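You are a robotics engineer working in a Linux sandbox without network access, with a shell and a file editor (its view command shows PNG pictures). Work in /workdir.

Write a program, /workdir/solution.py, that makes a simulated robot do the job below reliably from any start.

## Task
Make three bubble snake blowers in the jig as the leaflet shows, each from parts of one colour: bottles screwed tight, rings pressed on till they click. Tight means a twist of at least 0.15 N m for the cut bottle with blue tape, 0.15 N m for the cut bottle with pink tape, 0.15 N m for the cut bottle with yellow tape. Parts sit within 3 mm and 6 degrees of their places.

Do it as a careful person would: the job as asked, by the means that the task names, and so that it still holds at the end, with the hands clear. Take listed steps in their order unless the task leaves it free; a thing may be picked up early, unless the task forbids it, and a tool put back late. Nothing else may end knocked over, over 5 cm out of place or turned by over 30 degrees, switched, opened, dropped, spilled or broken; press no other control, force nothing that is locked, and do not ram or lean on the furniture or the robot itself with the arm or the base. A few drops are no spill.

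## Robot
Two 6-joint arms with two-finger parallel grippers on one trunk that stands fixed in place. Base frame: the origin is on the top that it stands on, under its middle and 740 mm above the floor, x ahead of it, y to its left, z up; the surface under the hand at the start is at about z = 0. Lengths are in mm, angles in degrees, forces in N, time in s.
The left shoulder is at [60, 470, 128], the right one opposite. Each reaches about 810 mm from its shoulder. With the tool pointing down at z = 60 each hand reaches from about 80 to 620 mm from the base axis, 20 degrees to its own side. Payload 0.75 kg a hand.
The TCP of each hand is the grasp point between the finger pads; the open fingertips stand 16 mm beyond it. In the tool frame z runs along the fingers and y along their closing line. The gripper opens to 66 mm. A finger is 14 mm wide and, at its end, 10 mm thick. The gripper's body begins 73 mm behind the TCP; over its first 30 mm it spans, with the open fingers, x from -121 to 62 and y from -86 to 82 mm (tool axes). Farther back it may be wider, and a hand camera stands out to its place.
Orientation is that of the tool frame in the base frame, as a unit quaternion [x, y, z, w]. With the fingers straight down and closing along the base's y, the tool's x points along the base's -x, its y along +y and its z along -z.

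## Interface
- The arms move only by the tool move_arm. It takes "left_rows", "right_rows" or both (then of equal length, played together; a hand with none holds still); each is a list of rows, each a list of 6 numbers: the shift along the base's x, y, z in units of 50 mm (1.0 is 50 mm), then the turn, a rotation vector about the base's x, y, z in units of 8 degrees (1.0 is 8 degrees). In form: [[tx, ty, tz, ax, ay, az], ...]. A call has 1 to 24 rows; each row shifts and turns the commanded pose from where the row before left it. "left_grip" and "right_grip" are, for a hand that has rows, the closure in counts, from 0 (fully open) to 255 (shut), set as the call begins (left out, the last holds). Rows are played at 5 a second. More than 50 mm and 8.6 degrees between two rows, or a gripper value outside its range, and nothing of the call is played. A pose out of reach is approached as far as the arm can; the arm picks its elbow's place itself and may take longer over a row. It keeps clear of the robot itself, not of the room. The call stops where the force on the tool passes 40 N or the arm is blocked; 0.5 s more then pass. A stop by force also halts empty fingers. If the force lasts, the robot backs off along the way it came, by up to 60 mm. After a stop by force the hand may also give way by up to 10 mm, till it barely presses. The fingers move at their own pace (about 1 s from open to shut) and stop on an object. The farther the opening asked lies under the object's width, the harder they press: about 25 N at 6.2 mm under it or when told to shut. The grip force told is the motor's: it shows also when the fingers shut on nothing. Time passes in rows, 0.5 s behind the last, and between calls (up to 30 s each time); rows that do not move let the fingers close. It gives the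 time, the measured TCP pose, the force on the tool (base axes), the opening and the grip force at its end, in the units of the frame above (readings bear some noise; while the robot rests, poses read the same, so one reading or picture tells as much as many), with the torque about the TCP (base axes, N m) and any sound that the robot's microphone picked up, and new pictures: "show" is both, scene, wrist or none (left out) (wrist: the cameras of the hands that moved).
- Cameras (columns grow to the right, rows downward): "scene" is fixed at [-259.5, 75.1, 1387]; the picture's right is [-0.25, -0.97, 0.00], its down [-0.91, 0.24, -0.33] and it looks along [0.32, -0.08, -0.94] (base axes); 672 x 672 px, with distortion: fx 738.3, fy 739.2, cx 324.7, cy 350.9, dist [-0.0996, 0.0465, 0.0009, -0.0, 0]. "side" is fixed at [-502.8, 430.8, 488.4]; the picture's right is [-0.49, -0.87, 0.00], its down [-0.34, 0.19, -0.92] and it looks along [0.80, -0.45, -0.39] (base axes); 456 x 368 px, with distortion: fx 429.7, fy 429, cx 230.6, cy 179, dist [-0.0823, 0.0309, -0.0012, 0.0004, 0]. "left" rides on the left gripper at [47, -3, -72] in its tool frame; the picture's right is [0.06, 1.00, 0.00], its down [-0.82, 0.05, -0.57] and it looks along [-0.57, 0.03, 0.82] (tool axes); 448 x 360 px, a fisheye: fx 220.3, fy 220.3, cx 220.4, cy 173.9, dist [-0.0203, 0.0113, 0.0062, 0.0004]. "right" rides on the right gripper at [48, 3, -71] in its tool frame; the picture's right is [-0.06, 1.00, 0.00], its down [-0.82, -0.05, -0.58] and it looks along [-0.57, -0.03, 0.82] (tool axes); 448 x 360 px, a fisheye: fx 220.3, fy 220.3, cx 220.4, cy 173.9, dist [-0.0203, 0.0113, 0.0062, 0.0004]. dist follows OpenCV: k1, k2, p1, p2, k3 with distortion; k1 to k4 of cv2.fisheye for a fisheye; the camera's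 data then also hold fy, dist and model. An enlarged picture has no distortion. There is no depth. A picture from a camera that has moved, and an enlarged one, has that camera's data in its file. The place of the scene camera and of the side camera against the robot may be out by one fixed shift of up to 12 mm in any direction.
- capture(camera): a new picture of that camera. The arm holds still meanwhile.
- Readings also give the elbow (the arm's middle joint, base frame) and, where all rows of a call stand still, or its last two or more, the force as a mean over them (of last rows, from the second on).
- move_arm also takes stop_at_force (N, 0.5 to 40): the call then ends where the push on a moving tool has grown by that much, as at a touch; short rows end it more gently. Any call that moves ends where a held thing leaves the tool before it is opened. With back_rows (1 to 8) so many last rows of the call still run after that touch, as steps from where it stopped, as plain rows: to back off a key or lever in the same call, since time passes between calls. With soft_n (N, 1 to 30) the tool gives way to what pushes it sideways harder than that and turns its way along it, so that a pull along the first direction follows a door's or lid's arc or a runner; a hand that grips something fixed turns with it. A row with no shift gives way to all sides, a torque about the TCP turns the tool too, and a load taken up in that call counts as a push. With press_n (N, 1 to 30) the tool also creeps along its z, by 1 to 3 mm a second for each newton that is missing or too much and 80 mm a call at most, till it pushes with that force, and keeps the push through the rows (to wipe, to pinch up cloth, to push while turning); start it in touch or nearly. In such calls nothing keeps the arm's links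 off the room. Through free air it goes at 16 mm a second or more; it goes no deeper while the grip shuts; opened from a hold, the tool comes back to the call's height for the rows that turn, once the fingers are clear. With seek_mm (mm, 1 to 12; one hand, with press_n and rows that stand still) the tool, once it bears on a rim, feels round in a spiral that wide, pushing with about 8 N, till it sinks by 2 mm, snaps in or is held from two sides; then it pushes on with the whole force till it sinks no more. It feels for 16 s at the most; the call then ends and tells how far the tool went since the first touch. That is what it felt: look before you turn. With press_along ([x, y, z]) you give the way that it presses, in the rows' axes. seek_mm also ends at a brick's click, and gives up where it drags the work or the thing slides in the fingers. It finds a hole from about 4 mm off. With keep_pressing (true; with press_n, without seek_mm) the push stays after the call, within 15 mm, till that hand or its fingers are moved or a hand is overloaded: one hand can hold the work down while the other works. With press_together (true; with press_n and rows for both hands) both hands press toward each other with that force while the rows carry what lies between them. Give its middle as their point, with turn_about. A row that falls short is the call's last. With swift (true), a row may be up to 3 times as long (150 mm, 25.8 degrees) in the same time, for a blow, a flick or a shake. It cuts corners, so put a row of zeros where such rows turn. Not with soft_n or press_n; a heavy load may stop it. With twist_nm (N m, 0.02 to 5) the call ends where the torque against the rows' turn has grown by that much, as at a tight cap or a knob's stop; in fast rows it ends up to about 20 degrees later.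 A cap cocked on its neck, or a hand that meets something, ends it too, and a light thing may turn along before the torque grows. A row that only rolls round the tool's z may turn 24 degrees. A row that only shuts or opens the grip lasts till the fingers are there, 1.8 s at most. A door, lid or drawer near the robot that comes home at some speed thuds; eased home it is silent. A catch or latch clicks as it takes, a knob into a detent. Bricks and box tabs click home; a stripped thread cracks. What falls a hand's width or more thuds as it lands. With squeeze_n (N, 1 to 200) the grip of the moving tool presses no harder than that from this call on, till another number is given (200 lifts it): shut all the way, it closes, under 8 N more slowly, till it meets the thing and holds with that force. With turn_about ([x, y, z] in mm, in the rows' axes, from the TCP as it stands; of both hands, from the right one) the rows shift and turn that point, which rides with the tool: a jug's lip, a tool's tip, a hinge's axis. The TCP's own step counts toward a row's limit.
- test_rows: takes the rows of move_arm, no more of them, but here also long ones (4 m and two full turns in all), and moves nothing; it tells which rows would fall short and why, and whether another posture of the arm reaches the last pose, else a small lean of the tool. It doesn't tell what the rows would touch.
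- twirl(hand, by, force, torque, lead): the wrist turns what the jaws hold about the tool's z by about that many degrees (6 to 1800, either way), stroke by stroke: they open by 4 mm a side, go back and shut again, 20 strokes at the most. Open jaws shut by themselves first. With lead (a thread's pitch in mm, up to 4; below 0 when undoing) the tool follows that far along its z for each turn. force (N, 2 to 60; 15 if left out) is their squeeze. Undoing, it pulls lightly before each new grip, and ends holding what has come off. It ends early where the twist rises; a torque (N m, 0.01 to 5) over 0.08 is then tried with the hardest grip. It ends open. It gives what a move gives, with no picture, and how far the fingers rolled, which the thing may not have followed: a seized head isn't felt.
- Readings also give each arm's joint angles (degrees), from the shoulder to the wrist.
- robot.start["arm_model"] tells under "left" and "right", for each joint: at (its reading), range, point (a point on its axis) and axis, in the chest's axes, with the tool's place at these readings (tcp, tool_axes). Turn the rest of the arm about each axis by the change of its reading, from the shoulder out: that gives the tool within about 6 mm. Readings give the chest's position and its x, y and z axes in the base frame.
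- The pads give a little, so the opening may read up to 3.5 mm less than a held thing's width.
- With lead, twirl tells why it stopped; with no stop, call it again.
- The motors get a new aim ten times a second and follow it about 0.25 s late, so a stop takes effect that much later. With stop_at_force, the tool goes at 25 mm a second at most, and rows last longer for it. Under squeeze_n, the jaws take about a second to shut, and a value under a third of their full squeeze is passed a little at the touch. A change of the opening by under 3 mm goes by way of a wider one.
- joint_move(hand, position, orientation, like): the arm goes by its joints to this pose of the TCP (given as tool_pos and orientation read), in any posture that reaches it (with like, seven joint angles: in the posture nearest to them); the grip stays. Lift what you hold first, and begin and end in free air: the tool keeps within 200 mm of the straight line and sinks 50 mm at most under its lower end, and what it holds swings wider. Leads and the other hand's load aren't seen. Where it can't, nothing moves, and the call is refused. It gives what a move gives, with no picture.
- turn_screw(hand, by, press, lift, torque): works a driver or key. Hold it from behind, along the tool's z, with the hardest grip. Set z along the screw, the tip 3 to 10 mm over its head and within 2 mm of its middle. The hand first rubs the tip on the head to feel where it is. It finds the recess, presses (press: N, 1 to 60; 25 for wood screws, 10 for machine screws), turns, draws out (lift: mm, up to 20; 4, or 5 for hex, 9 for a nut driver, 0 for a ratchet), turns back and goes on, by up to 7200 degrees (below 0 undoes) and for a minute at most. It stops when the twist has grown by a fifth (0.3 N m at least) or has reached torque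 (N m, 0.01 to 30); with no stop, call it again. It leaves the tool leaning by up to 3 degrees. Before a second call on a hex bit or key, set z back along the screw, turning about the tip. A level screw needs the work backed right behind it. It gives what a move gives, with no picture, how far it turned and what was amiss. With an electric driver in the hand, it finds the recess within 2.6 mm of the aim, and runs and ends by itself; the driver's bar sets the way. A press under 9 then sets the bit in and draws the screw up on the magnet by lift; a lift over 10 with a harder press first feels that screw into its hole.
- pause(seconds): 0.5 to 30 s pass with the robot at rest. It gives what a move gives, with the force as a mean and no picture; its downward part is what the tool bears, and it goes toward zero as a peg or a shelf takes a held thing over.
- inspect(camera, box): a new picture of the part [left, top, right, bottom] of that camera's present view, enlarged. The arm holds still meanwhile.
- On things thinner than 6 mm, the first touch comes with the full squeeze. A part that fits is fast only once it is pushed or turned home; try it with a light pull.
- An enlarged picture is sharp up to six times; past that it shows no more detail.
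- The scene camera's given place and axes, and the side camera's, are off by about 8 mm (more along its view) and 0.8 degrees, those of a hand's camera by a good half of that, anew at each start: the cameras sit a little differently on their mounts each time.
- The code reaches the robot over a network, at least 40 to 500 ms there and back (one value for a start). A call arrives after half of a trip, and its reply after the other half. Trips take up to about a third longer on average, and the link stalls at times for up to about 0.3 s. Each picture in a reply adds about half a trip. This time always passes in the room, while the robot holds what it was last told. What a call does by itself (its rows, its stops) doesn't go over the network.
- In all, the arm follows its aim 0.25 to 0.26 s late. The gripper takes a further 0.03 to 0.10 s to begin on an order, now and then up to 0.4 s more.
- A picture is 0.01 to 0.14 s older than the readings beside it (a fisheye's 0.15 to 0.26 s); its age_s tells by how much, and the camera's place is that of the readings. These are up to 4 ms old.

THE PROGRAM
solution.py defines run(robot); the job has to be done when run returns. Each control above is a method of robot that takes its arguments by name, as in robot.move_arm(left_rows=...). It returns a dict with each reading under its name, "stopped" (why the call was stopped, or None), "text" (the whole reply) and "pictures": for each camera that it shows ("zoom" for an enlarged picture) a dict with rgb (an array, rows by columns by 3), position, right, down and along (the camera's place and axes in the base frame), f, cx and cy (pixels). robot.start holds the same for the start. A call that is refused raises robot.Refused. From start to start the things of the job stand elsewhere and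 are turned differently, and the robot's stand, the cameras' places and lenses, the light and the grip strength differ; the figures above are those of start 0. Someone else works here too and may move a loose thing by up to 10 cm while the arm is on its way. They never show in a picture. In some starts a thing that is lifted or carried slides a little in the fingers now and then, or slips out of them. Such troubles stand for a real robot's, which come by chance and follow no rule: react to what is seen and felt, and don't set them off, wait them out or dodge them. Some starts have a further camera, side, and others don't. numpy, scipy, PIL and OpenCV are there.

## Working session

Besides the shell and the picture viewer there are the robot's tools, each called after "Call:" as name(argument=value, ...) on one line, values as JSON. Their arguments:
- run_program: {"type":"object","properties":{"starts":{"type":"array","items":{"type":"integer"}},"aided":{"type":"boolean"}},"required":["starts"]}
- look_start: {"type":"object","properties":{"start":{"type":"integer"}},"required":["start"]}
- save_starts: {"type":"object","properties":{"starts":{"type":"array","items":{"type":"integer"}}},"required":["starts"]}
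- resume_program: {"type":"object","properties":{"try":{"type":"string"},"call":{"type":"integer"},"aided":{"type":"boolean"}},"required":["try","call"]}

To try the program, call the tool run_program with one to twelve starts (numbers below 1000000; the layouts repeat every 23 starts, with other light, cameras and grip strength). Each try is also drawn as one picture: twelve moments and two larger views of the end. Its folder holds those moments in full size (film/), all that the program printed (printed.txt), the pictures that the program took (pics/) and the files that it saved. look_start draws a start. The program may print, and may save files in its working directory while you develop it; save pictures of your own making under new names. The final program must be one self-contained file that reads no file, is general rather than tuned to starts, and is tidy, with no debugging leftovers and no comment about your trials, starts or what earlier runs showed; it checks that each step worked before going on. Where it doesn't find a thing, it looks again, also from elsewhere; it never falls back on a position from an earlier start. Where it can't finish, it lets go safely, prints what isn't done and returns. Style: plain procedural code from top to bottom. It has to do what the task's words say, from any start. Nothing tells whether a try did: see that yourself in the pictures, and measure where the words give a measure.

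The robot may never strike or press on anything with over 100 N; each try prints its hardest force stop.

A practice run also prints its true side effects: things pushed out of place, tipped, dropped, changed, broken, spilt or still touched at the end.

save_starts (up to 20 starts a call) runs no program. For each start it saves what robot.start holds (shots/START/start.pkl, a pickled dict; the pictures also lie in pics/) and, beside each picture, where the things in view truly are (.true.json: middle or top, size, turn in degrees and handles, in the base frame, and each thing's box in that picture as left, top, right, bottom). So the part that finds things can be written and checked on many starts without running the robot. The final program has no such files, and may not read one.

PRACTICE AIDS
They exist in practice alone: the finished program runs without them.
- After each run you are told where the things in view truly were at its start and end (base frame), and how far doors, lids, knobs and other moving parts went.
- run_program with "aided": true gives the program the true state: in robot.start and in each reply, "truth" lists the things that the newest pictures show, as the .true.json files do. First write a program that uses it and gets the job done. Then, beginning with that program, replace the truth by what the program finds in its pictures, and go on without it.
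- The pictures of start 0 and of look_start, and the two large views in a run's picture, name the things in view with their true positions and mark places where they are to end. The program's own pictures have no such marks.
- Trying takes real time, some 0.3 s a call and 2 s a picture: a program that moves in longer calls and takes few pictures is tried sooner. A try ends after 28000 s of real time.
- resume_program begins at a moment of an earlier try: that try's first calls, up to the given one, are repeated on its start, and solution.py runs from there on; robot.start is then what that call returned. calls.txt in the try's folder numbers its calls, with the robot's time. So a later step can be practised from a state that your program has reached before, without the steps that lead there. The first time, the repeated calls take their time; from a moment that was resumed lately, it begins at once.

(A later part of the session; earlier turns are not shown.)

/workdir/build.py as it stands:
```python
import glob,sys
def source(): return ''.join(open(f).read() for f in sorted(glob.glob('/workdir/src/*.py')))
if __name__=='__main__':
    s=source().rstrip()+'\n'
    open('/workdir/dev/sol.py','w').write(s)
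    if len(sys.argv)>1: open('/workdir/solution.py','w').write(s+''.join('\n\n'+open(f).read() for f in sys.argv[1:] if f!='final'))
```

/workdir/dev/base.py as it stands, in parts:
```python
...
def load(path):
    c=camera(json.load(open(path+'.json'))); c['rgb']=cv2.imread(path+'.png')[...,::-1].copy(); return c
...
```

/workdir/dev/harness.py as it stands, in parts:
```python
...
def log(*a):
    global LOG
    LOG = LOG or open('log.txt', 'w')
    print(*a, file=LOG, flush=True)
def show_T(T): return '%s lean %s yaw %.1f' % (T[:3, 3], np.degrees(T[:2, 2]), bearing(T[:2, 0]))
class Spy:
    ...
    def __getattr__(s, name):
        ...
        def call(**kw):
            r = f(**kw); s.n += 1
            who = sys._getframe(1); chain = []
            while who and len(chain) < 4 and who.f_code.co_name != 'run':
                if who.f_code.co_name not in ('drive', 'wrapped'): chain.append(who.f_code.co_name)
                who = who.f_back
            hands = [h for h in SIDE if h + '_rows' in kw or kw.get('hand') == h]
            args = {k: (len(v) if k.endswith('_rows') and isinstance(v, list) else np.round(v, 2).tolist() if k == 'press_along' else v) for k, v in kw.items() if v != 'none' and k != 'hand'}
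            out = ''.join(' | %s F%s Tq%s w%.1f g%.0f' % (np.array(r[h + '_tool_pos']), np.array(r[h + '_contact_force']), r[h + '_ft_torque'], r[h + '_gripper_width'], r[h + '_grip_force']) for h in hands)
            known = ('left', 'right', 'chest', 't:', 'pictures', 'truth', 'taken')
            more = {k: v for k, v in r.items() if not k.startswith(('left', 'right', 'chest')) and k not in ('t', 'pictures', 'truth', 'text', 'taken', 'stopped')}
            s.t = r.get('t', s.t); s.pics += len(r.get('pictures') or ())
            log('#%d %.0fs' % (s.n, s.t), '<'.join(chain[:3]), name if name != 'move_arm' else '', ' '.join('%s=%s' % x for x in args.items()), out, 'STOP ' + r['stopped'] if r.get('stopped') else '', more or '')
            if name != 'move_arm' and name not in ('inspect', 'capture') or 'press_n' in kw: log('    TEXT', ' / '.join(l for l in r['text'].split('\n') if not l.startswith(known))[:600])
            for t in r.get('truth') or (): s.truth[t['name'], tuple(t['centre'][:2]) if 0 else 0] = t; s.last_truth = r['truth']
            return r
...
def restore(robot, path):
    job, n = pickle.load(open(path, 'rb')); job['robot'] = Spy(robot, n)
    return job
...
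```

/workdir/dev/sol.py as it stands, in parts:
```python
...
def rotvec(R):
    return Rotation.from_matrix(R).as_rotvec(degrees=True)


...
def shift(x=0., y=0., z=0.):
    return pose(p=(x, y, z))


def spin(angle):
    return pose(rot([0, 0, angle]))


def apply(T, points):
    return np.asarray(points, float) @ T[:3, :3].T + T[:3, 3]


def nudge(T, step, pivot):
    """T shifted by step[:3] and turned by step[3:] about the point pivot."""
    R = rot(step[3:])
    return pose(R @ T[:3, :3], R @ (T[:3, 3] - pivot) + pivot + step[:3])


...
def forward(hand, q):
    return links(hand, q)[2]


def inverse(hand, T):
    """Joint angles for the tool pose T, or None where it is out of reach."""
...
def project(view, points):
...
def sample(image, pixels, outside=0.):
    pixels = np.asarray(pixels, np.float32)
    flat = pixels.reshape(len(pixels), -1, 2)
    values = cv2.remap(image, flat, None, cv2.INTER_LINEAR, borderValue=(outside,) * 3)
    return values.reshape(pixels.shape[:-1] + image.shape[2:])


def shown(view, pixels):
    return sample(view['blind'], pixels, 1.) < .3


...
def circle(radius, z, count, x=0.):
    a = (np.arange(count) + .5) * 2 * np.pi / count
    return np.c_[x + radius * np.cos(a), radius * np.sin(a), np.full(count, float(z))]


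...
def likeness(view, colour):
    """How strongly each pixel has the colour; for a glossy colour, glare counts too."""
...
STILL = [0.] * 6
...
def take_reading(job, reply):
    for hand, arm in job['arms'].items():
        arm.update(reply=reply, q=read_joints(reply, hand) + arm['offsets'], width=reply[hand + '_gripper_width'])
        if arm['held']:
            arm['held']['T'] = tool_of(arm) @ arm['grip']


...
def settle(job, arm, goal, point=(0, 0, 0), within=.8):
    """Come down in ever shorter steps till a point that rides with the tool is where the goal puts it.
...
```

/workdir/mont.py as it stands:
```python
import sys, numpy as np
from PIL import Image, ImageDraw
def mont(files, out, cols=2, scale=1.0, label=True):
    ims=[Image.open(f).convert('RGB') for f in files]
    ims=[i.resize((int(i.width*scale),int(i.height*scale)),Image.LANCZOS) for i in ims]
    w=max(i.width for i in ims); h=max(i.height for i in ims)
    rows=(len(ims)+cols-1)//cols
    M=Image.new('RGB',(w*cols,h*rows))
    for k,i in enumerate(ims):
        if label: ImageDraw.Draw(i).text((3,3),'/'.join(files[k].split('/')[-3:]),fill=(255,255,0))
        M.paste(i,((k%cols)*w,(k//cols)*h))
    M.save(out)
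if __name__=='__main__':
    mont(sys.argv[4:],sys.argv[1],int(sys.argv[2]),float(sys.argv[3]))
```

```bash
cd /workdir && sed -i "s/k not in ('t', 'pictures', 'truth', 'text', 'taken', 'stopped')}/k not in ('t', 'pictures', 'truth', 'text', 'taken', 'stopped') and 'times; it' not in k}/; s/if name != 'move_arm' and name not in ('inspect', 'capture') or 'press_n' in kw: log/if name not in ('move_arm', 'inspect', 'capture', 'pause'): log/" dev/harness.py; grep -v "inspect\|TEXT" runs/014_start0/log.txt | cut -c1-250; python3 mont.py tmp/a.png 4 0.85 runs/014_start0/fit*.jpg
```

```text
#31 97s   left_rows=1  | [305.3   2.7  59.2] F[ 3.  -3.9 12. ] Tq[0.37, 0.06, 0.03] w33.9 g19  
#32 99s set_fingers  left_rows=1 squeeze_n=200 left_grip=50  | [298.7  -1.4  60. ] F[-1.1 -1.4  1.6] Tq[0.03, -0.04, 0.0] w52.8 g0  
#33 100s glide  left_rows=6  | [301.8   3.4  90.7] F[ 0.6 -1.1 -4.8] Tq[-0.13, -0.11, -0.01] w53.0 g0  
    fit001 blue sup 0.10 match 0.78 moved [ 5.6  0.3 -4.5] [-1.2 -0.7 -1.9] -> [306.3   1.8   8.6] lean [-1.1  2.3] yaw 27.8
#35 100s tr capture camera=scene   
TRUTH [('blue mouthpiece', [305.0, 5.0, 35.0], -90.0, 0, [13.0, 57.0])]
CHECKPOINT m1 call 35
    move ('valve', 'orange') at [264.3 115.8   0.2] lean [-0.3  0.4] yaw 2.0 cost 2.0 left tilt 1 socket blue -> [300.6   1.6  43.1] lean [-0.4  1.1] yaw -10.3
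#36 102s set_fingers<pick  left_rows=1 squeeze_n=200 left_grip=128  | [301.7   3.2  92.9] F[ 3.3 -5.8 -2.4] Tq[-0.04, 0.08, -0.01] w33.0 g0  
#37 105s travel<pick  left_rows=9  | [267.2 111.8  74. ] F[ 5.1 -8.7 -1.4] Tq[0.06, 0.12, 0.07] w33.0 g0  
    fit002 orange sup 0.59 match 0.95 moved [ 1.  -1.  -0.9] [-2.4 -1.8  0. ] -> [265.3 114.8  -0.7] lean [-2.1  2.8] yaw 2.1
#39 106s glide<settle<pick  left_rows=2  | [266.8 112.   66.3] F[ 5.1 -7.1 -0.8] Tq[0.15, 0.14, 0.01] w33.0 g0  
#40 107s glide<settle<pick  left_rows=1  | [264.3 110.5  62.6] F[ 0.6 -1.9  2.9] Tq[0.11, 0.12, 0.04] w33.0 g0  
    settle True miss [-0.2 -0.5  3.7] [-0.5 -0.3  0.2]
#41 108s glide<settle<pick  left_rows=4  | [263.3 112.4  37.1] F[ 1.2 -0.7  3.3] Tq[0.13, 0.1, 0.04] w33.0 g0  
#42 109s glide<settle<pick  left_rows=1  | [264.  110.8  32. ] F[ 0.1 -0.5  2.9] Tq[0.15, 0.09, 0.03] w33.0 g0  
    settle True miss [-0.5 -0.2  1.1] [ 0.   0.  -0.2]
#43 111s set_fingers<pick  left_rows=1 squeeze_n=12 left_grip=255  | [263.2 111.4  29.8] F[ 1.  -0.6  1.7] Tq[0.11, 0.04, 0.01] w13.9 g12  
#44 113s glide<pick  left_rows=6  | [263.4 113.3  69.6] F[-0.1  0.8 -5.6] Tq[-0.16, -0.03, 0.0] w13.9 g13  
    fit003 orange sup 0.57 match 0.94 moved [ 0.2 -1.4  1.5] [-1.7 -1.  -0.2] -> [265.6 115.3  40.6] lean [-3.3  4.3] yaw 2.6
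pick True [ 1.1 -0.2  2.1] lean [ 2.2 -0.1] yaw 0.2
#46 117s travel  left_rows=15  | [298.1  -0.6 107.9] F[-5.3 11.1 -2.1] Tq[-0.13, -0.13, -0.01] w13.9 g12  
    fit004 orange sup 0.57 match 0.93 moved [ 0.  -0.2  0.2] [-0.4  0.1  0.1] -> [300.1   3.4  79.4] lean [-0.1  1.4] yaw -10.2
#48 117s look capture camera=left   
CHECKPOINT v1 call 48
#49 119s glide<settle  left_rows=2  | [298.4  -3.4  95.5] F[ 1.5 -0.8  3.1] Tq[0.12, 0.14, 0.0] w13.9 g12  
#50 120s glide<settle  left_rows=1  | [297.7  -2.1  88.9] F[  5.7 -10.4  -0.9] Tq[-0.02, 0.09, -0.02] w13.9 g12  
#51 120s glide<settle  left_rows=1  | [297.5  -2.   88.5] F[  6.7 -12.3  -0.4] Tq[0.09, 0.13, -0.03] w13.9 g12  
#52 121s glide<settle  left_rows=1  | [298.4  -2.8  87.9] F[  5.5 -10.5  -0.9] Tq[0.07, 0.12, 0.01] w13.9 g12  
    settle True miss [ 0.1 -0.5 -2.7] [-0.3 -0.1  0.1]
#53 123s press  left_rows=5 press_n=3 press_along=[0, 0, -1]  | [298.4  -4.2  87.1] F[  5.2 -11.4   5.8] Tq[0.12, 0.13, 0.02] w13.9 g12  
    held at [301.   -0.8  58.5] lean [-1.1  2.3] yaw -10.2
#54 125s press  left_rows=5 press_n=3 press_along=[0, 0, -1]  | [298.4  -4.2  87.1] F[ 5.5 -9.6  5.3] Tq[0.12, 0.11, -0.01] w13.9 g13  
    held at [301.   -0.9  58.5] lean [-1.1  2.5] yaw -10.2
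#55 126s press  left_rows=5 press_n=3 press_along=[0, 0, -1]  | [298.4  -4.1  87.1] F[ 5.5 -9.2  4.8] Tq[0.11, 0.1, -0.02] w13.9 g12  
    held at [301.   -0.8  58.5] lean [-1.1  2.5] yaw -10.2
#56 126s tr capture camera=scene   
TRUTH [('one-way valve', [369.0, -151.0, 13.0], 167.0, 0, [0.0, 26.0]), ('one-way valve', [148.0, -60.0, 13.0], 31.0, 0, [0.0, 26.0]), ('one-way valve', [299.0, -2.0, 71.0], -127.0, 3, [57.0, 84.0])]
#57 128s set_fingers  left_rows=1 squeeze_n=200 left_grip=162  | [298.4  -4.   87.2] F[-0.1  0.1 -0.3] Tq[-0.03, 0.09, 0.02] w23.9 g0  
#58 130s glide  left_rows=6  | [298.4  -3.7 121.4] F[-2.2  4.  -4. ] Tq[-0.13, -0.03, 0.03] w23.9 g0  
    fit005 blue sup 0.08 match 0.40 moved [ 3.7  2.2 -3. ] [ 0.   2.  -2.5] -> [304.3   3.7  10.1] lean [1.7 1. ] yaw 27.2
#60 130s tr capture camera=scene   
TRUTH [('one-way valve', [369.0, -151.0, 13.0], 167.0, 0, [0.0, 26.0]), ('one-way valve', [148.0, -60.0, 13.0], 31.0, 0, [0.0, 26.0]), ('one-way valve', [310.0, 8.0, 60.0], -111.0, 61, [40.0, 80.0])]
CHECKPOINT v2 call 60
    move ('bottle', 'blue') at [487.  260.1   1.5] lean [-0.6 -0.9] yaw 3.9 cost 2.1 left tilt 1 socket blue -> [300.6   1.6  43.1] lean [-0.4  1.1] yaw -10.3
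#61 132s set_fingers<pick  left_rows=1 squeeze_n=200 left_grip=0  | [298.7  -4.4 124. ] F[-1.5  3.4 -2.6] Tq[-0.08, 0.04, 0.01] w65.5 g0  
#62 136s travel<pick  left_rows=13  | [488.7 255.8 144.8] F[ 2.5 -1.9  3.7] Tq[0.06, 0.08, 0.01] w65.5 g0  
    fit006 blue sup 0.38 match 0.60 moved [ 1.9 -0.8  1.3] [-0.7 -0.5 -0.9] -> [488.9 259.4   2.8] lean [-1.1 -0.1] yaw 2.9
#64 137s glide<settle<pick  left_rows=1  | [486.9 255.4 135.6] F[11.3 -6.   0.8] Tq[0.13, 0.1, 0.01] w65.5 g0  
    settle True miss [-0.4 -0.1 -3.5] [0.2 0.7 0.1]
#65 138s glide<settle<pick  left_rows=3  | [487.1 254.9 115.3] F[ 0.9 -0.2  4.2] Tq[0.04, 0.16, 0.02] w65.5 g0  
#66 139s glide<settle<pick  left_rows=1  | [485.4 255.8 109. ] F[ 1.3 -0.1  2.6] Tq[0.01, 0.16, 0.0] w65.5 g0  
#67 140s glide<settle<pick  left_rows=1  | [485.2 255.9 105.5] F[-7.4  4.  -1.3] Tq[-0.09, -0.06, 0.0] w65.5 g0  
#68 141s glide<settle<pick  left_rows=1  | [487.8 255.8 105.7] F[-4.5  3.3 -0.3] Tq[-0.02, 0.19, 0.04] w65.5 g0  
    settle True miss [ 0.5  0.3 -3.5] [ 0.2 -0.1  0. ]
#69 142s set_fingers<pick  left_rows=1 squeeze_n=15 left_grip=255  | [489.  255.2 105.8] F[-4.9  2.1 -0.5] Tq[-0.13, -0.05, 0.0] w44.1 g14  
#70 144s glide<pick  left_rows=6  | [487.4 254.9 149.7] F[ 1.2  0.2 -4.1] Tq[-0.01, -0.2, 0.01] w43.7 g12  
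    fit007 blue sup 0.25 match 0.50 moved [ 3.8  0.4 -3.2] [ 0.5 -1.2  0.3] -> [489.7 259.4  43.5] lean [-1.5 -0.7] yaw 3.1
pick False [-0.6  1.3  3.1] lean [-0.2  0.5] yaw 0.1
#72 150s travel  left_rows=21  | [298.2  -0.8 186.8] F[-6.  12.8 -5. ] Tq[0.12, 0.13, -0.02] w43.7 g13  
    fit008 blue sup 0.23 match 0.50 moved [ 4.  -1.4 -4. ] [ 0.1 -1.2  0. ] -> [303.8   0.6  79.9] lean [-1.7  0.5] yaw -10.5
#74 150s look capture camera=left   
CHECKPOINT b1 call 74
```

View /workdir/tmp/a.png

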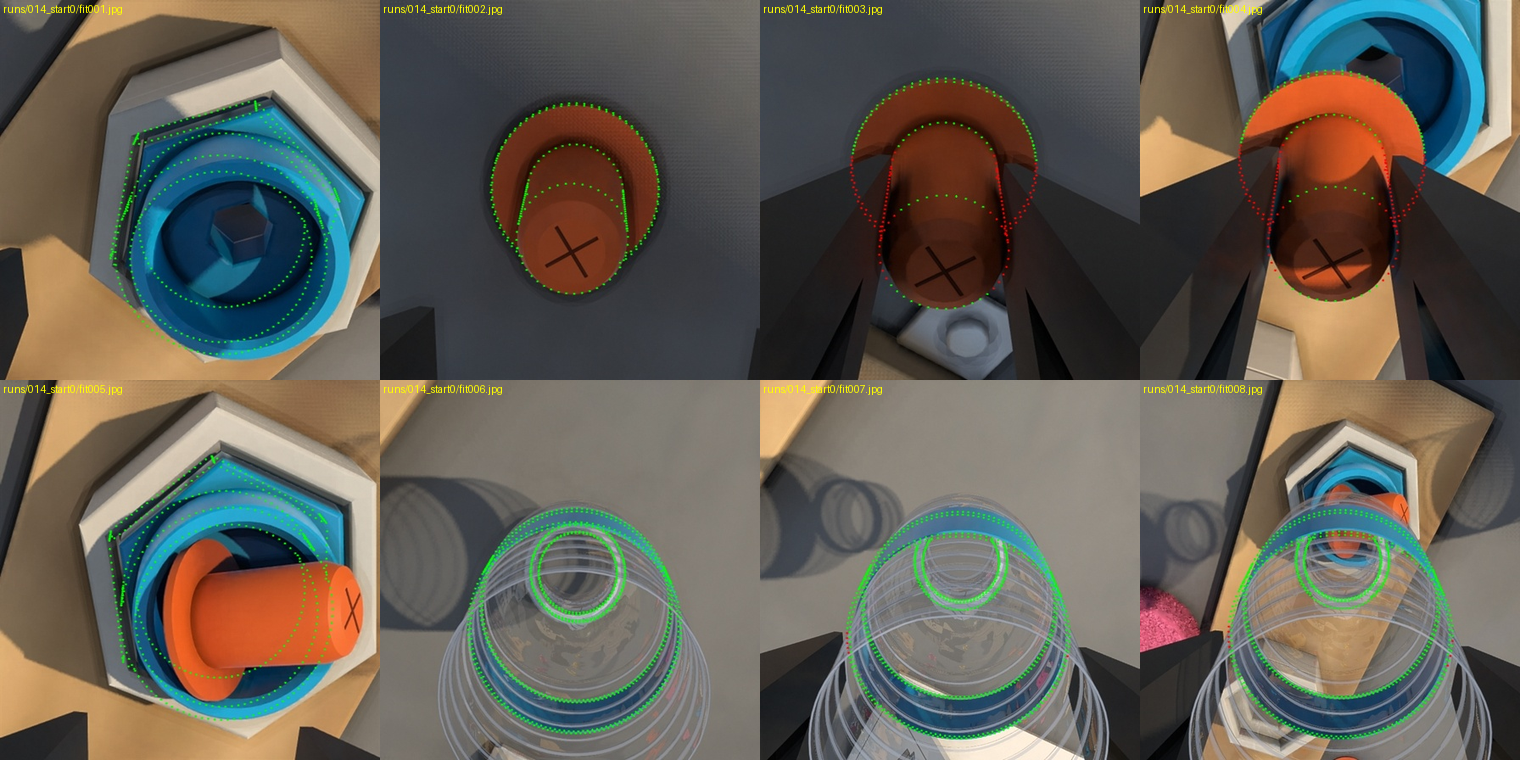

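```bash
cd /workdir && cat > dev/x5.py <<'E'
def run(robot):
    job=restore(robot,'/workdir/runs/012_start0/ck_over_blue.pkl'); arm=job['arms']['left']; thing=arm['held']; L=[]
    J=shift(307.4,-98.2,.4)@spin(90.4); goal=J@shift(105,0,12.6)@spin(-60)
    def rec(tag,r):
        take_reading(job,r); L.append((tag,arm['aim'].copy(),arm['q']-arm['offsets'],np.r_[r['left_contact_force'],r['left_ft_torque']]))
        log('     ',tag,np.round(L[-1][1]-L[-1][2],2).tolist(),show_T(thing['T']))
    def step(d,tag,**o):
        aim=arm['aim']+d; A,B=forward('left',arm['aim']),forward('left',aim); arm['aim']=aim
        rec(tag,job['robot'].move_arm(left_rows=[np.r_[(B[:3, 3] - A[:3, 3]) / 50, rotvec(B[:3, :3] @ A[:3, :3].T) / 8].tolist(),STILL,STILL],**o))
    settle(job,arm,shift(z=12)@goal@inv(arm['grip']),arm['grip'][:3,3]); rec('entry',arm['reply'])
    for k in range(5):
        step(inverse('left',shift(z=-5)@forward('left',arm['aim']))-arm['aim'],'down')
    for j,a in enumerate([1,1,1,2,2,3]):
        for sg in (1,-1,-1,1): step(np.eye(6)[j]*a*sg,'j%d'%j)
    step(np.zeros(6),'open',left_grip=50)
    step(np.zeros(6),'still')
    pickle.dump(L,open('L.pkl','wb'))
E
python3 build.py dev/harness.py dev/x5.py; python3 - <<'E'
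import cv2,numpy as np,pickle
ims=[]
for n in (6,7):
    v=pickle.load(open('runs/014_start0/fit%03d.pkl'%n,'rb'))[0]
    ims.append(cv2.resize(v['rgb'][110:448,30:420,::-1],None,fx=2,fy=2,interpolation=cv2.INTER_CUBIC))
cv2.imwrite('tmp/a.png',np.hstack(ims))
E
```

```text
(no output)
```

Call:
resume_program(try="runs/012_start0", call=24)

```text
start 0: the program ran to its end; ended at 131 s after 35 calls; force stops 0; side effects: sb mouth blue is still touched; picture: runs/015_start0/film.png
truly, at the start (base frame, mm): blue mouthpiece middle [224.0, 190.0, 22.0], turned -105.0 degrees; one-way valve middle [369.0, -151.0, 13.0], turned 167.0 degrees; blue terry hood middle [492.0, -384.0, 11.0], turned -91.0 degrees; pink mouthpiece middle [267.0, 257.0, 22.0], turned -156.0 degrees; one-way valve middle [148.0, -60.0, 13.0], turned 31.0 degrees; pink terry hood middle [233.0, -104.0, 11.0], turned -154.0 degrees; yellow mouthpiece middle [92.0, 251.0, 22.0], turned -29.0 degrees; one-way valve middle [264.0, 114.0, 13.0], turned -115.0 degrees; yellow terry hood middle [269.0, -562.0, 11.0], turned 32.0 degrees; cut bottle with blue tape middle [488.0, 256.0, 58.0], turned 62.0 degrees; blue clamp ring middle [217.0, -196.0, 7.0], turned -90.0 degrees; cut bottle with pink tape middle [397.0, 62.0, 58.0], turned 50.0 degrees; pink clamp ring middle [184.0, -377.0, 7.0], turned 130.0 degrees; cut bottle with yellow tape middle [398.0, 143.0, 72.0], turned -126.0 degrees; yellow clamp ring middle [420.0, -247.0, 7.0], turned 65.0 degrees; peg board middle [384.0, 220.0, 17.0], turned -98.0 degrees
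truly, at the end (base frame, mm): blue mouthpiece middle [305.0, 5.0, 36.0], turned -90.0 degrees; one-way valve middle [369.0, -151.0, 13.0], turned 167.0 degrees; blue terry hood middle [492.0, -384.0, 11.0], turned -91.0 degrees; pink mouthpiece middle [267.0, 257.0, 22.0], turned -156.0 degrees; one-way valve middle [148.0, -60.0, 13.0], turned 31.0 degrees; pink terry hood middle [233.0, -104.0, 11.0], turned -154.0 degrees; yellow mouthpiece middle [92.0, 251.0, 22.0], turned -29.0 degrees; one-way valve middle [264.0, 114.0, 13.0], turned -115.0 degrees; yellow terry hood middle [269.0, -562.0, 11.0], turned 32.0 degrees; cut bottle with blue tape middle [488.0, 256.0, 58.0], turned 62.0 degrees; blue clamp ring middle [217.0, -196.0, 7.0], turned -90.0 degrees; cut bottle with pink tape middle [397.0, 62.0, 58.0], turned 50.0 degrees; pink clamp ring middle [184.0, -377.0, 7.0], turned 130.0 degrees; cut bottle with yellow tape middle [398.0, 143.0, 72.0], turned -126.0 degrees; yellow clamp ring middle [420.0, -247.0, 7.0], turned 65.0 degrees; peg board middle [384.0, 220.0, 17.0], turned -98.0 degrees
```

View /workdir/tmp/a.png

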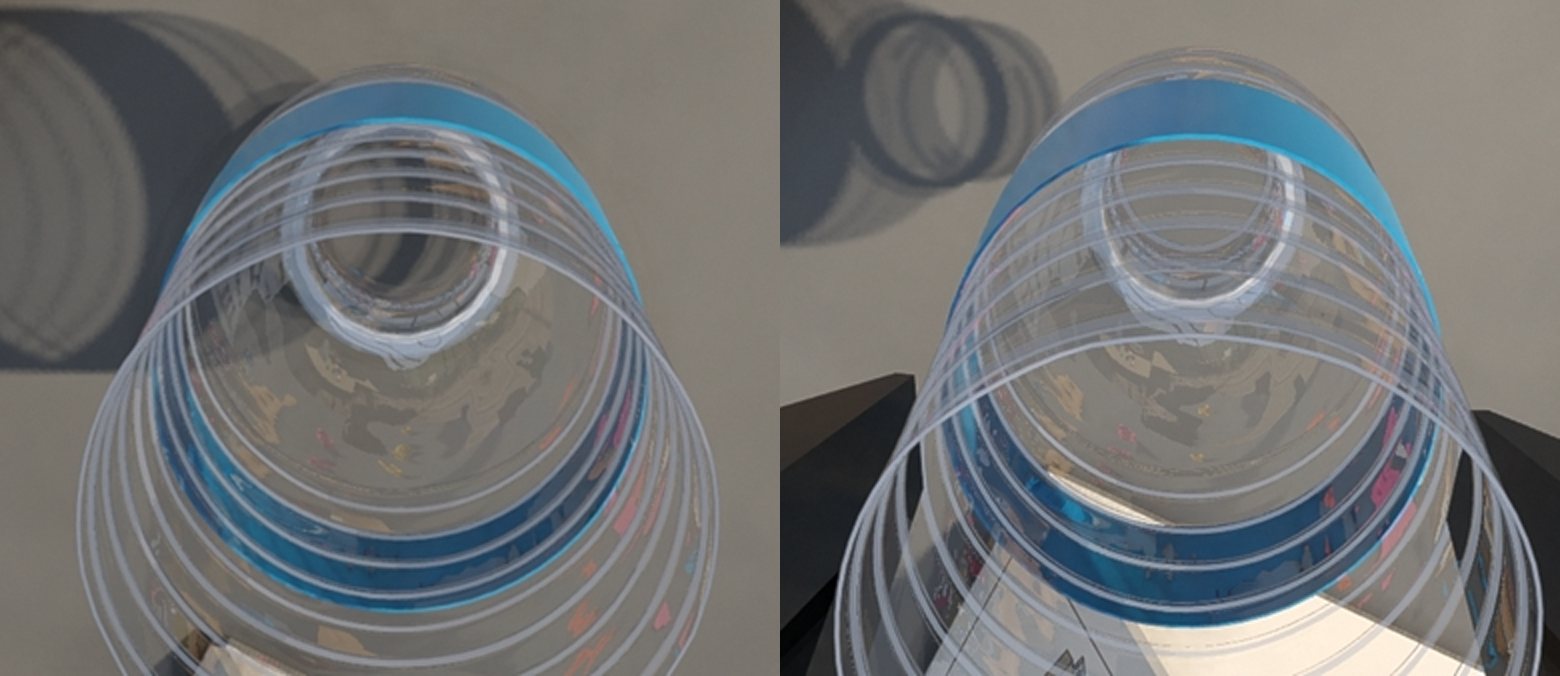

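```bash
cd /workdir/dev && cat > /tmp/q.py <<'E'
import sys; sys.path.insert(0,'/workdir/dev')
from t1 import *
np.set_printoptions(precision=2,suppress=True,linewidth=220)
L=pickle.load(open('/workdir/runs/015_start0/L.pkl','rb'))
def jac(h,q):
    T=forward(h,q); return np.array([np.r_[(F[:3,3]-T[:3,3])/1000,np.radians(rotvec(F[:3,:3]@T[:3,:3].T))] for F in (forward(h,q+.01*e) for e in np.eye(6))]).T/np.radians(.01)
D=[];Tq=[]
for tag,aim,q,w in L:
    tau=jac('left',q).T@w; D.append(aim-q); Tq.append(tau); print(tag,aim-q,tau,forward('left',q)[:3,3].round(1),w[:3].round(0))
D,Tq=np.array(D[:-2]),np.array(Tq[:-2])
for j in range(6):
    p=np.polyfit(D[:,j],Tq[:,j],1); print(j,p,np.std(Tq[:,j]-np.polyval(p,D[:,j])))
E
python3 /tmp/q.py
```

```text
entry [-0.2  -0.93 -0.58 -0.12  0.34  0.09] [ 0.35 -0.59 -3.44  0.19 -2.59 -0.01] [305.3   3.4  72. ] [  6. -13.   0.]
down [-0.22 -0.65 -0.75 -0.07  0.49 -0.09] [ 0.06 -1.03 -3.46  0.13 -2.4   0.01] [305.2   3.5  68.7] [  6. -11.   1.]
down [-0.23 -0.42 -0.77 -0.    0.37 -0.12] [ 0.03 -0.77 -2.77  0.1  -1.89 -0.  ] [305.2   3.9  65.7] [ 5. -9.  1.]
down [-0.19 -0.15 -0.59 -0.08  0.39 -0.06] [ 0.33 -0.82 -2.1   0.17 -1.26  0.02] [305.8   2.9  64.2] [ 3. -7.  1.]
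down [-0.25  0.08 -0.78 -0.01  0.45 -0.14] [ 0.03 -0.44 -1.74  0.05 -1.16 -0.02] [305.3   3.2  60.3] [ 3. -6.  0.]
down [-0.24  0.4  -0.56 -0.04  0.06  0.02] [-0.13 -3.48 -3.03 -0.21 -0.78  0.01] [305.3   3.1  59.4] [ 2. -4.  6.]
j0 [ 0.8   0.55 -0.83 -0.17  0.41  0.1 ] [-0.41 -5.43 -4.65 -0.3  -1.17 -0.01] [305.3   3.   59.4] [ 4. -6. 10.]
j0 [-0.21  0.56 -0.85 -0.17  0.42  0.09] [ 0.2  -3.89 -2.82  0.11 -0.49  0.04] [305.2   3.   59.4] [ 1. -3.  7.]
j0 [-1.2   0.57 -0.86 -0.17  0.43  0.11] [ 1.56 -2.96 -1.71  0.43 -0.03 -0.07] [305.3   3.1  59.4] [-2. -2.  6.]
j0 [-0.2   0.57 -0.86 -0.17  0.43  0.11] [ 0.61 -2.86 -2.42  0.19 -0.61  0.  ] [305.3   3.1  59.4] [ 1. -4.  5.]
j1 [-0.19  1.54 -0.83 -0.17  0.42  0.01] [ 0.13 -7.04 -4.25 -0.03 -0.08 -0.02] [305.4   3.   59.3] [ 1. -2. 14.]
j1 [-0.19  0.54 -0.83 -0.17  0.42  0.01] [ 0.05 -3.42 -2.55 -0.05 -0.48 -0.04] [305.4   3.   59.3] [ 1. -2.  6.]
j1 [-0.16 -0.41 -0.9  -0.27  0.51  0.18] [ 0.35 -1.85 -3.46  0.02 -1.9  -0.02] [305.4   3.   59.4] [  4. -10.   3.]
j1 [-0.12  0.66 -1.03 -0.37  0.63  0.25] [ 0.45 -1.75 -0.64  0.14  0.29 -0.02] [305.4   3.1  59.4] [-1.  1.  4.]
j2 [-0.15  1.03 -0.7  -0.26  1.29  0.09] [-0.31 -6.36 -6.39 -0.12 -2.32  0.04] [305.2   3.6  59.4] [  6. -10.  11.]
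j2 [-0.12  0.76 -1.21 -0.36  0.72 -0.11] [-0.06 -2.42 -1.44 -0.02 -0.01  0.02] [305.2   3.5  59.4] [ 0. -0.  5.]
j2 [-0.18  0.42 -1.57 -0.25  0.19  0.3 ] [ 0.56 -1.55 -0.33  0.16  0.65 -0.07] [305.4   2.7  59.5] [-2.  1.  4.]
j2 [-0.18  0.56 -0.86 -0.28  0.51  0.31] [ 0.32 -3.48 -2.9   0.08 -0.8  -0.  ] [305.3   2.8  59.3] [ 1. -4.  6.]
j3 [ 0.46  0.63 -0.97  0.13  0.59  0.88] [-0.68 -4.98 -3.65 -0.52 -0.7  -0.19] [305.8   3.1  59.6] [ 3. -2.  9.]
j3 [-0.01  0.57 -0.87 -0.61  0.44  0.17] [ 0.09 -1.98 -1.57  0.1  -0.34  0.01] [305.6   3.2  59.4] [ 1. -2.  4.]
j3 [-0.66  0.57 -0.92 -0.96  0.51 -0.07] [ 0.52 -1.35  0.63  0.42  1.1   0.06] [305.1   3.   59.1] [-4.  5.  3.]
j3 [-0.18  0.54 -0.83 -0.18  0.42  0.23] [-0.15 -2.24 -0.94 -0.25  0.22 -0.04] [305.5   3.1  59.3] [-0.  2.  4.]
j4 [-0.09  0.64 -1.   -0.49  2.28  0.45] [ 0.45 -1.36 -3.22  0.09 -2.35 -0.08] [304.7   4.   59.3] [ 4. -9.  0.]
j4 [-0.15  0.59 -0.88 -0.39  0.15  0.37] [ 0.18 -0.05  1.42  0.02  1.14 -0.03] [304.6   3.9  59.4] [-3.  6.  1.]
j4 [-0.17  0.62 -0.99 -0.3  -1.28  0.28] [ 0.34 -3.93 -0.07  0.08  2.06 -0.06] [305.4   2.6  59.3] [-4.  7. 10.]
j4 [-0.16  0.64 -1.03 -0.3   0.74  0.29] [ 0.29 -2.6  -1.79  0.09 -0.26 -0.02] [305.4   2.7  59.3] [ 0. -2.  5.]
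j5 [-0.2   0.62 -0.98 -0.21  0.58  0.96] [ 0.2  -1.83 -0.54 -0.01  0.33 -0.13] [305.2   3.   59.3] [-1.  2.  4.]
j5 [-0.24  0.65 -1.05 -0.16  0.53 -0.19] [-0.18 -1.21  0.18 -0.16  0.6   0.01] [304.8   3.3  59.2] [-2.  4.  2.]
j5 [-0.26  0.67 -1.09 -0.17  0.62 -0.54] [ 0.23 -0.47  1.07  0.06  1.17  0.05] [304.7   3.1  59.2] [-3.  5.  2.]
j5 [-0.2   0.61 -0.99 -0.18  0.52  0.36] [ 0.3  -1.26 -0.31  0.11  0.31 -0.01] [305.1   3.3  59.1] [-1.  1.  3.]
open [-1.04  0.6  -0.9  -0.17  0.6   0.03] [ 0.45 -1.6  -0.31  0.13  0.49 -0.01] [298.6  -0.9  59.5] [-2.  2.  3.]
still [-1.04  0.61 -0.94 -0.17  0.63  0.04] [ 1.54 -1.77 -0.56  0.5   0.34 -0.03] [298.6  -0.8  59.4] [-3.  0.  4.]
0 [-0.98  0.02] 0.24933191631623153
1 [-2.05 -1.56] 1.4327044674216298
2 [-4.46 -5.97] 1.5419213242036072
3 [-0.44 -0.07] 0.16816561103130281
4 [-1.17  0.11] 1.0023970495017074
5 [-0.14  0.  ] 0.031118512491212353
```

```bash
cd /workdir/dev && cat > rib.py <<'E'
from t1 import *
from scipy.optimize import minimize
def load(r,n):
    v,shape,prior,spread,reach,T=pickle.load(open(f'/workdir/runs/{r}/fit{n:03d}.pkl','rb')); v['blind']=v['blind'].astype(np.float32); return v,shape,prior,T
def ridge(v,s=1.):
    g=v['rgb'].astype(np.float32).min(-1); return cv2.GaussianBlur(g,(0,0),s)-cv2.GaussianBlur(g,(0,0),3*s)
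if __name__=='__main__':
  out=[]
  for n in (6,7):
    v,shape,prior,T=load('014_start0',n); R=ridge(v)
    def resp(T,z,r,R=R): 
        px=project(v,apply(T,circle(r,z,120))); return (np.clip(sample(R,px),-6,6)*shown(v,px)).mean()
    # rim first
    from scipy.optimize import differential_evolution as de
    f=lambda x:-resp(shift(*x)@T,116,23.8)
    x=de(f,[(-7,7)]*3,seed=0,popsize=30,tol=1e-3).x; print('rim',x,f(x)); T=shift(*x)@T
    piv=apply(T,[0,0,116])
    zs=np.arange(45,113,.5)
    def g(x):
        U=nudge(T,np.r_[0,0,0,x,0],piv); p=np.array([resp(U,z,23.4) for z in zs]); return -(p**2).mean()
    x=de(g,[(-5,5)]*2,seed=0,popsize=10,tol=1e-3).x; T=nudge(T,np.r_[0,0,0,x,0],piv); print(x,T[:3,3],np.degrees(T[:2,2]))
    zs=np.arange(-4,122,.25); rs=np.arange(9,27,.125)
    M=np.array([[resp(T,z,r) for z in zs] for r in rs])
    tape=cv2.GaussianBlur(likeness(v,'blue'),(0,0),.8); Gd=np.hypot(cv2.Sobel(tape,-1,1,0),cv2.Sobel(tape,-1,0,1))*12
    M2=np.array([[resp(T,z,r,Gd) for z in zs] for r in rs])
    from scipy.ndimage import maximum_filter
    for A,lim in ((M,1.3),(M2,2)):
        print([(zs[j],rs[i],round(float(A[i,j]),1)) for j,i in zip(*np.nonzero(((A==maximum_filter(A,(17,17)))&(A>lim)).T))])
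    out+= [np.clip(M*35+60,0,255)[::-1],np.clip(M2*40,0,255)[::-1]]
    pickle.dump(T,open(f'/tmp/T{n}.pkl','wb'))
  cv2.imwrite('/workdir/tmp/a.png',cv2.resize(np.vstack(out).astype(np.uint8),None,fx=2,fy=1))
E
python3 rib.py | sed 's/np.float64//g'
```

```text
rim [ 1.1 -0.5 -2.2] -3.5627491
[0.2 1.1] [487.7 259.4   0.6] [ 0.  -0.4]
[((0.25), (18.625), 1.5), ((5.0), (13.0), 2.1), ((6.5), (17.125), 1.7), ((9.75), (12.0), 2.6), ((18.5), (13.25), 5.3), ((19.5), (15.125), 2.2), ((26.25), (11.75), 2.1), ((30.5), (10.375), 2.0), ((36.25), (15.875), 1.3), ((38.75), (9.375), 1.8), ((49.25), (11.625), 1.4), ((52.5), (23.5), 4.7), ((52.5), (26.375), 1.3), ((58.0), (24.0), 4.4), ((60.5), (20.5), 1.7), ((62.0), (22.875), 3.0), ((64.0), (24.875), 2.5), ((64.25), (18.875), 1.7), ((65.5), (21.375), 2.9), ((67.0), (17.625), 1.7), ((68.25), (23.375), 3.2), ((70.0), (25.75), 2.0), ((70.25), (16.25), 1.5), ((71.0), (22.375), 3.6), ((72.0), (18.5), 2.0), ((74.5), (14.375), 1.4), ((75.0), (17.125), 2.2), ((76.5), (23.25), 5.4), ((79.0), (15.375), 1.6), ((80.0), (18.125), 1.9), ((82.75), (23.375), 5.4), ((85.0), (19.125), 1.5), ((88.0), (17.5), 1.5), ((90.0), (20.125), 1.8), ((90.5), (23.375), 5.3), ((92.0), (9.375), 1.4), ((92.75), (18.625), 2.2), ((95.0), (21.125), 1.4), ((97.75), (19.625), 1.4), ((98.0), (23.5), 3.9), ((105.75), (23.5), 3.2), ((116.0), (23.875), 3.7)]
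[((58.75), (24.125), 5.1), ((63.5), (24.5), 4.7), ((69.75), (25.375), 3.9), ((71.25), (22.75), 4.2), ((77.0), (20.0), 2.6), ((79.5), (23.75), 5.6), ((80.0), (20.625), 2.7), ((86.75), (15.25), 2.2), ((89.0), (18.875), 2.8), ((94.75), (16.0), 2.9), ((103.25), (11.375), 2.6)]
rim [ 2.7 -2.2 -6.8] -1.4461349
[0.1 0.8] [490.7 257.5  36.7] [-0.7 -0.7]
[((-3.75), (11.125), 2.2), ((3.25), (16.75), 2.1), ((10.75), (14.0), 2.6), ((11.0), (9.0), 1.6), ((20.25), (11.25), 2.8), ((35.25), (9.375), 1.7), ((36.5), (15.375), 1.7), ((49.25), (25.0), 3.3), ((52.75), (23.25), 3.1), ((53.75), (25.75), 2.4), ((58.25), (20.75), 3.1), ((63.25), (22.0), 3.8), ((63.75), (17.625), 1.8), ((64.5), (26.0), 1.4), ((68.5), (19.0), 2.3), ((68.75), (23.25), 5.0), ((72.0), (17.0), 1.7), ((72.75), (24.125), 2.9), ((76.25), (23.625), 4.0), ((76.75), (14.125), 1.8), ((77.5), (18.5), 1.5), ((79.75), (12.25), 1.5), ((79.75), (22.0), 3.4), ((79.75), (24.25), 3.4), ((82.5), (22.875), 2.5), ((82.75), (20.0), 2.1), ((83.0), (10.375), 1.7), ((84.25), (21.625), 2.0), ((85.0), (23.375), 3.1), ((87.5), (19.75), 1.5), ((88.0), (21.875), 2.1), ((93.5), (23.25), 2.0), ((97.0), (21.25), 1.3), ((116.25), (24.0), 1.4), ((116.75), (24.125), 1.4)]
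[((57.0), (25.875), 3.8), ((62.75), (26.875), 2.7), ((63.75), (22.5), 3.7), ((69.5), (23.875), 4.5), ((74.0), (19.875), 2.5), ((75.75), (24.875), 5.0), ((78.0), (18.75), 2.6), ((83.0), (15.375), 2.5), ((84.25), (21.25), 3.1), ((85.5), (13.75), 2.5), ((87.75), (16.875), 2.8), ((91.75), (9.625), 2.2), ((93.0), (15.0), 2.7), ((96.5), (12.375), 2.7), ((101.0), (9.125), 2.9)]
```

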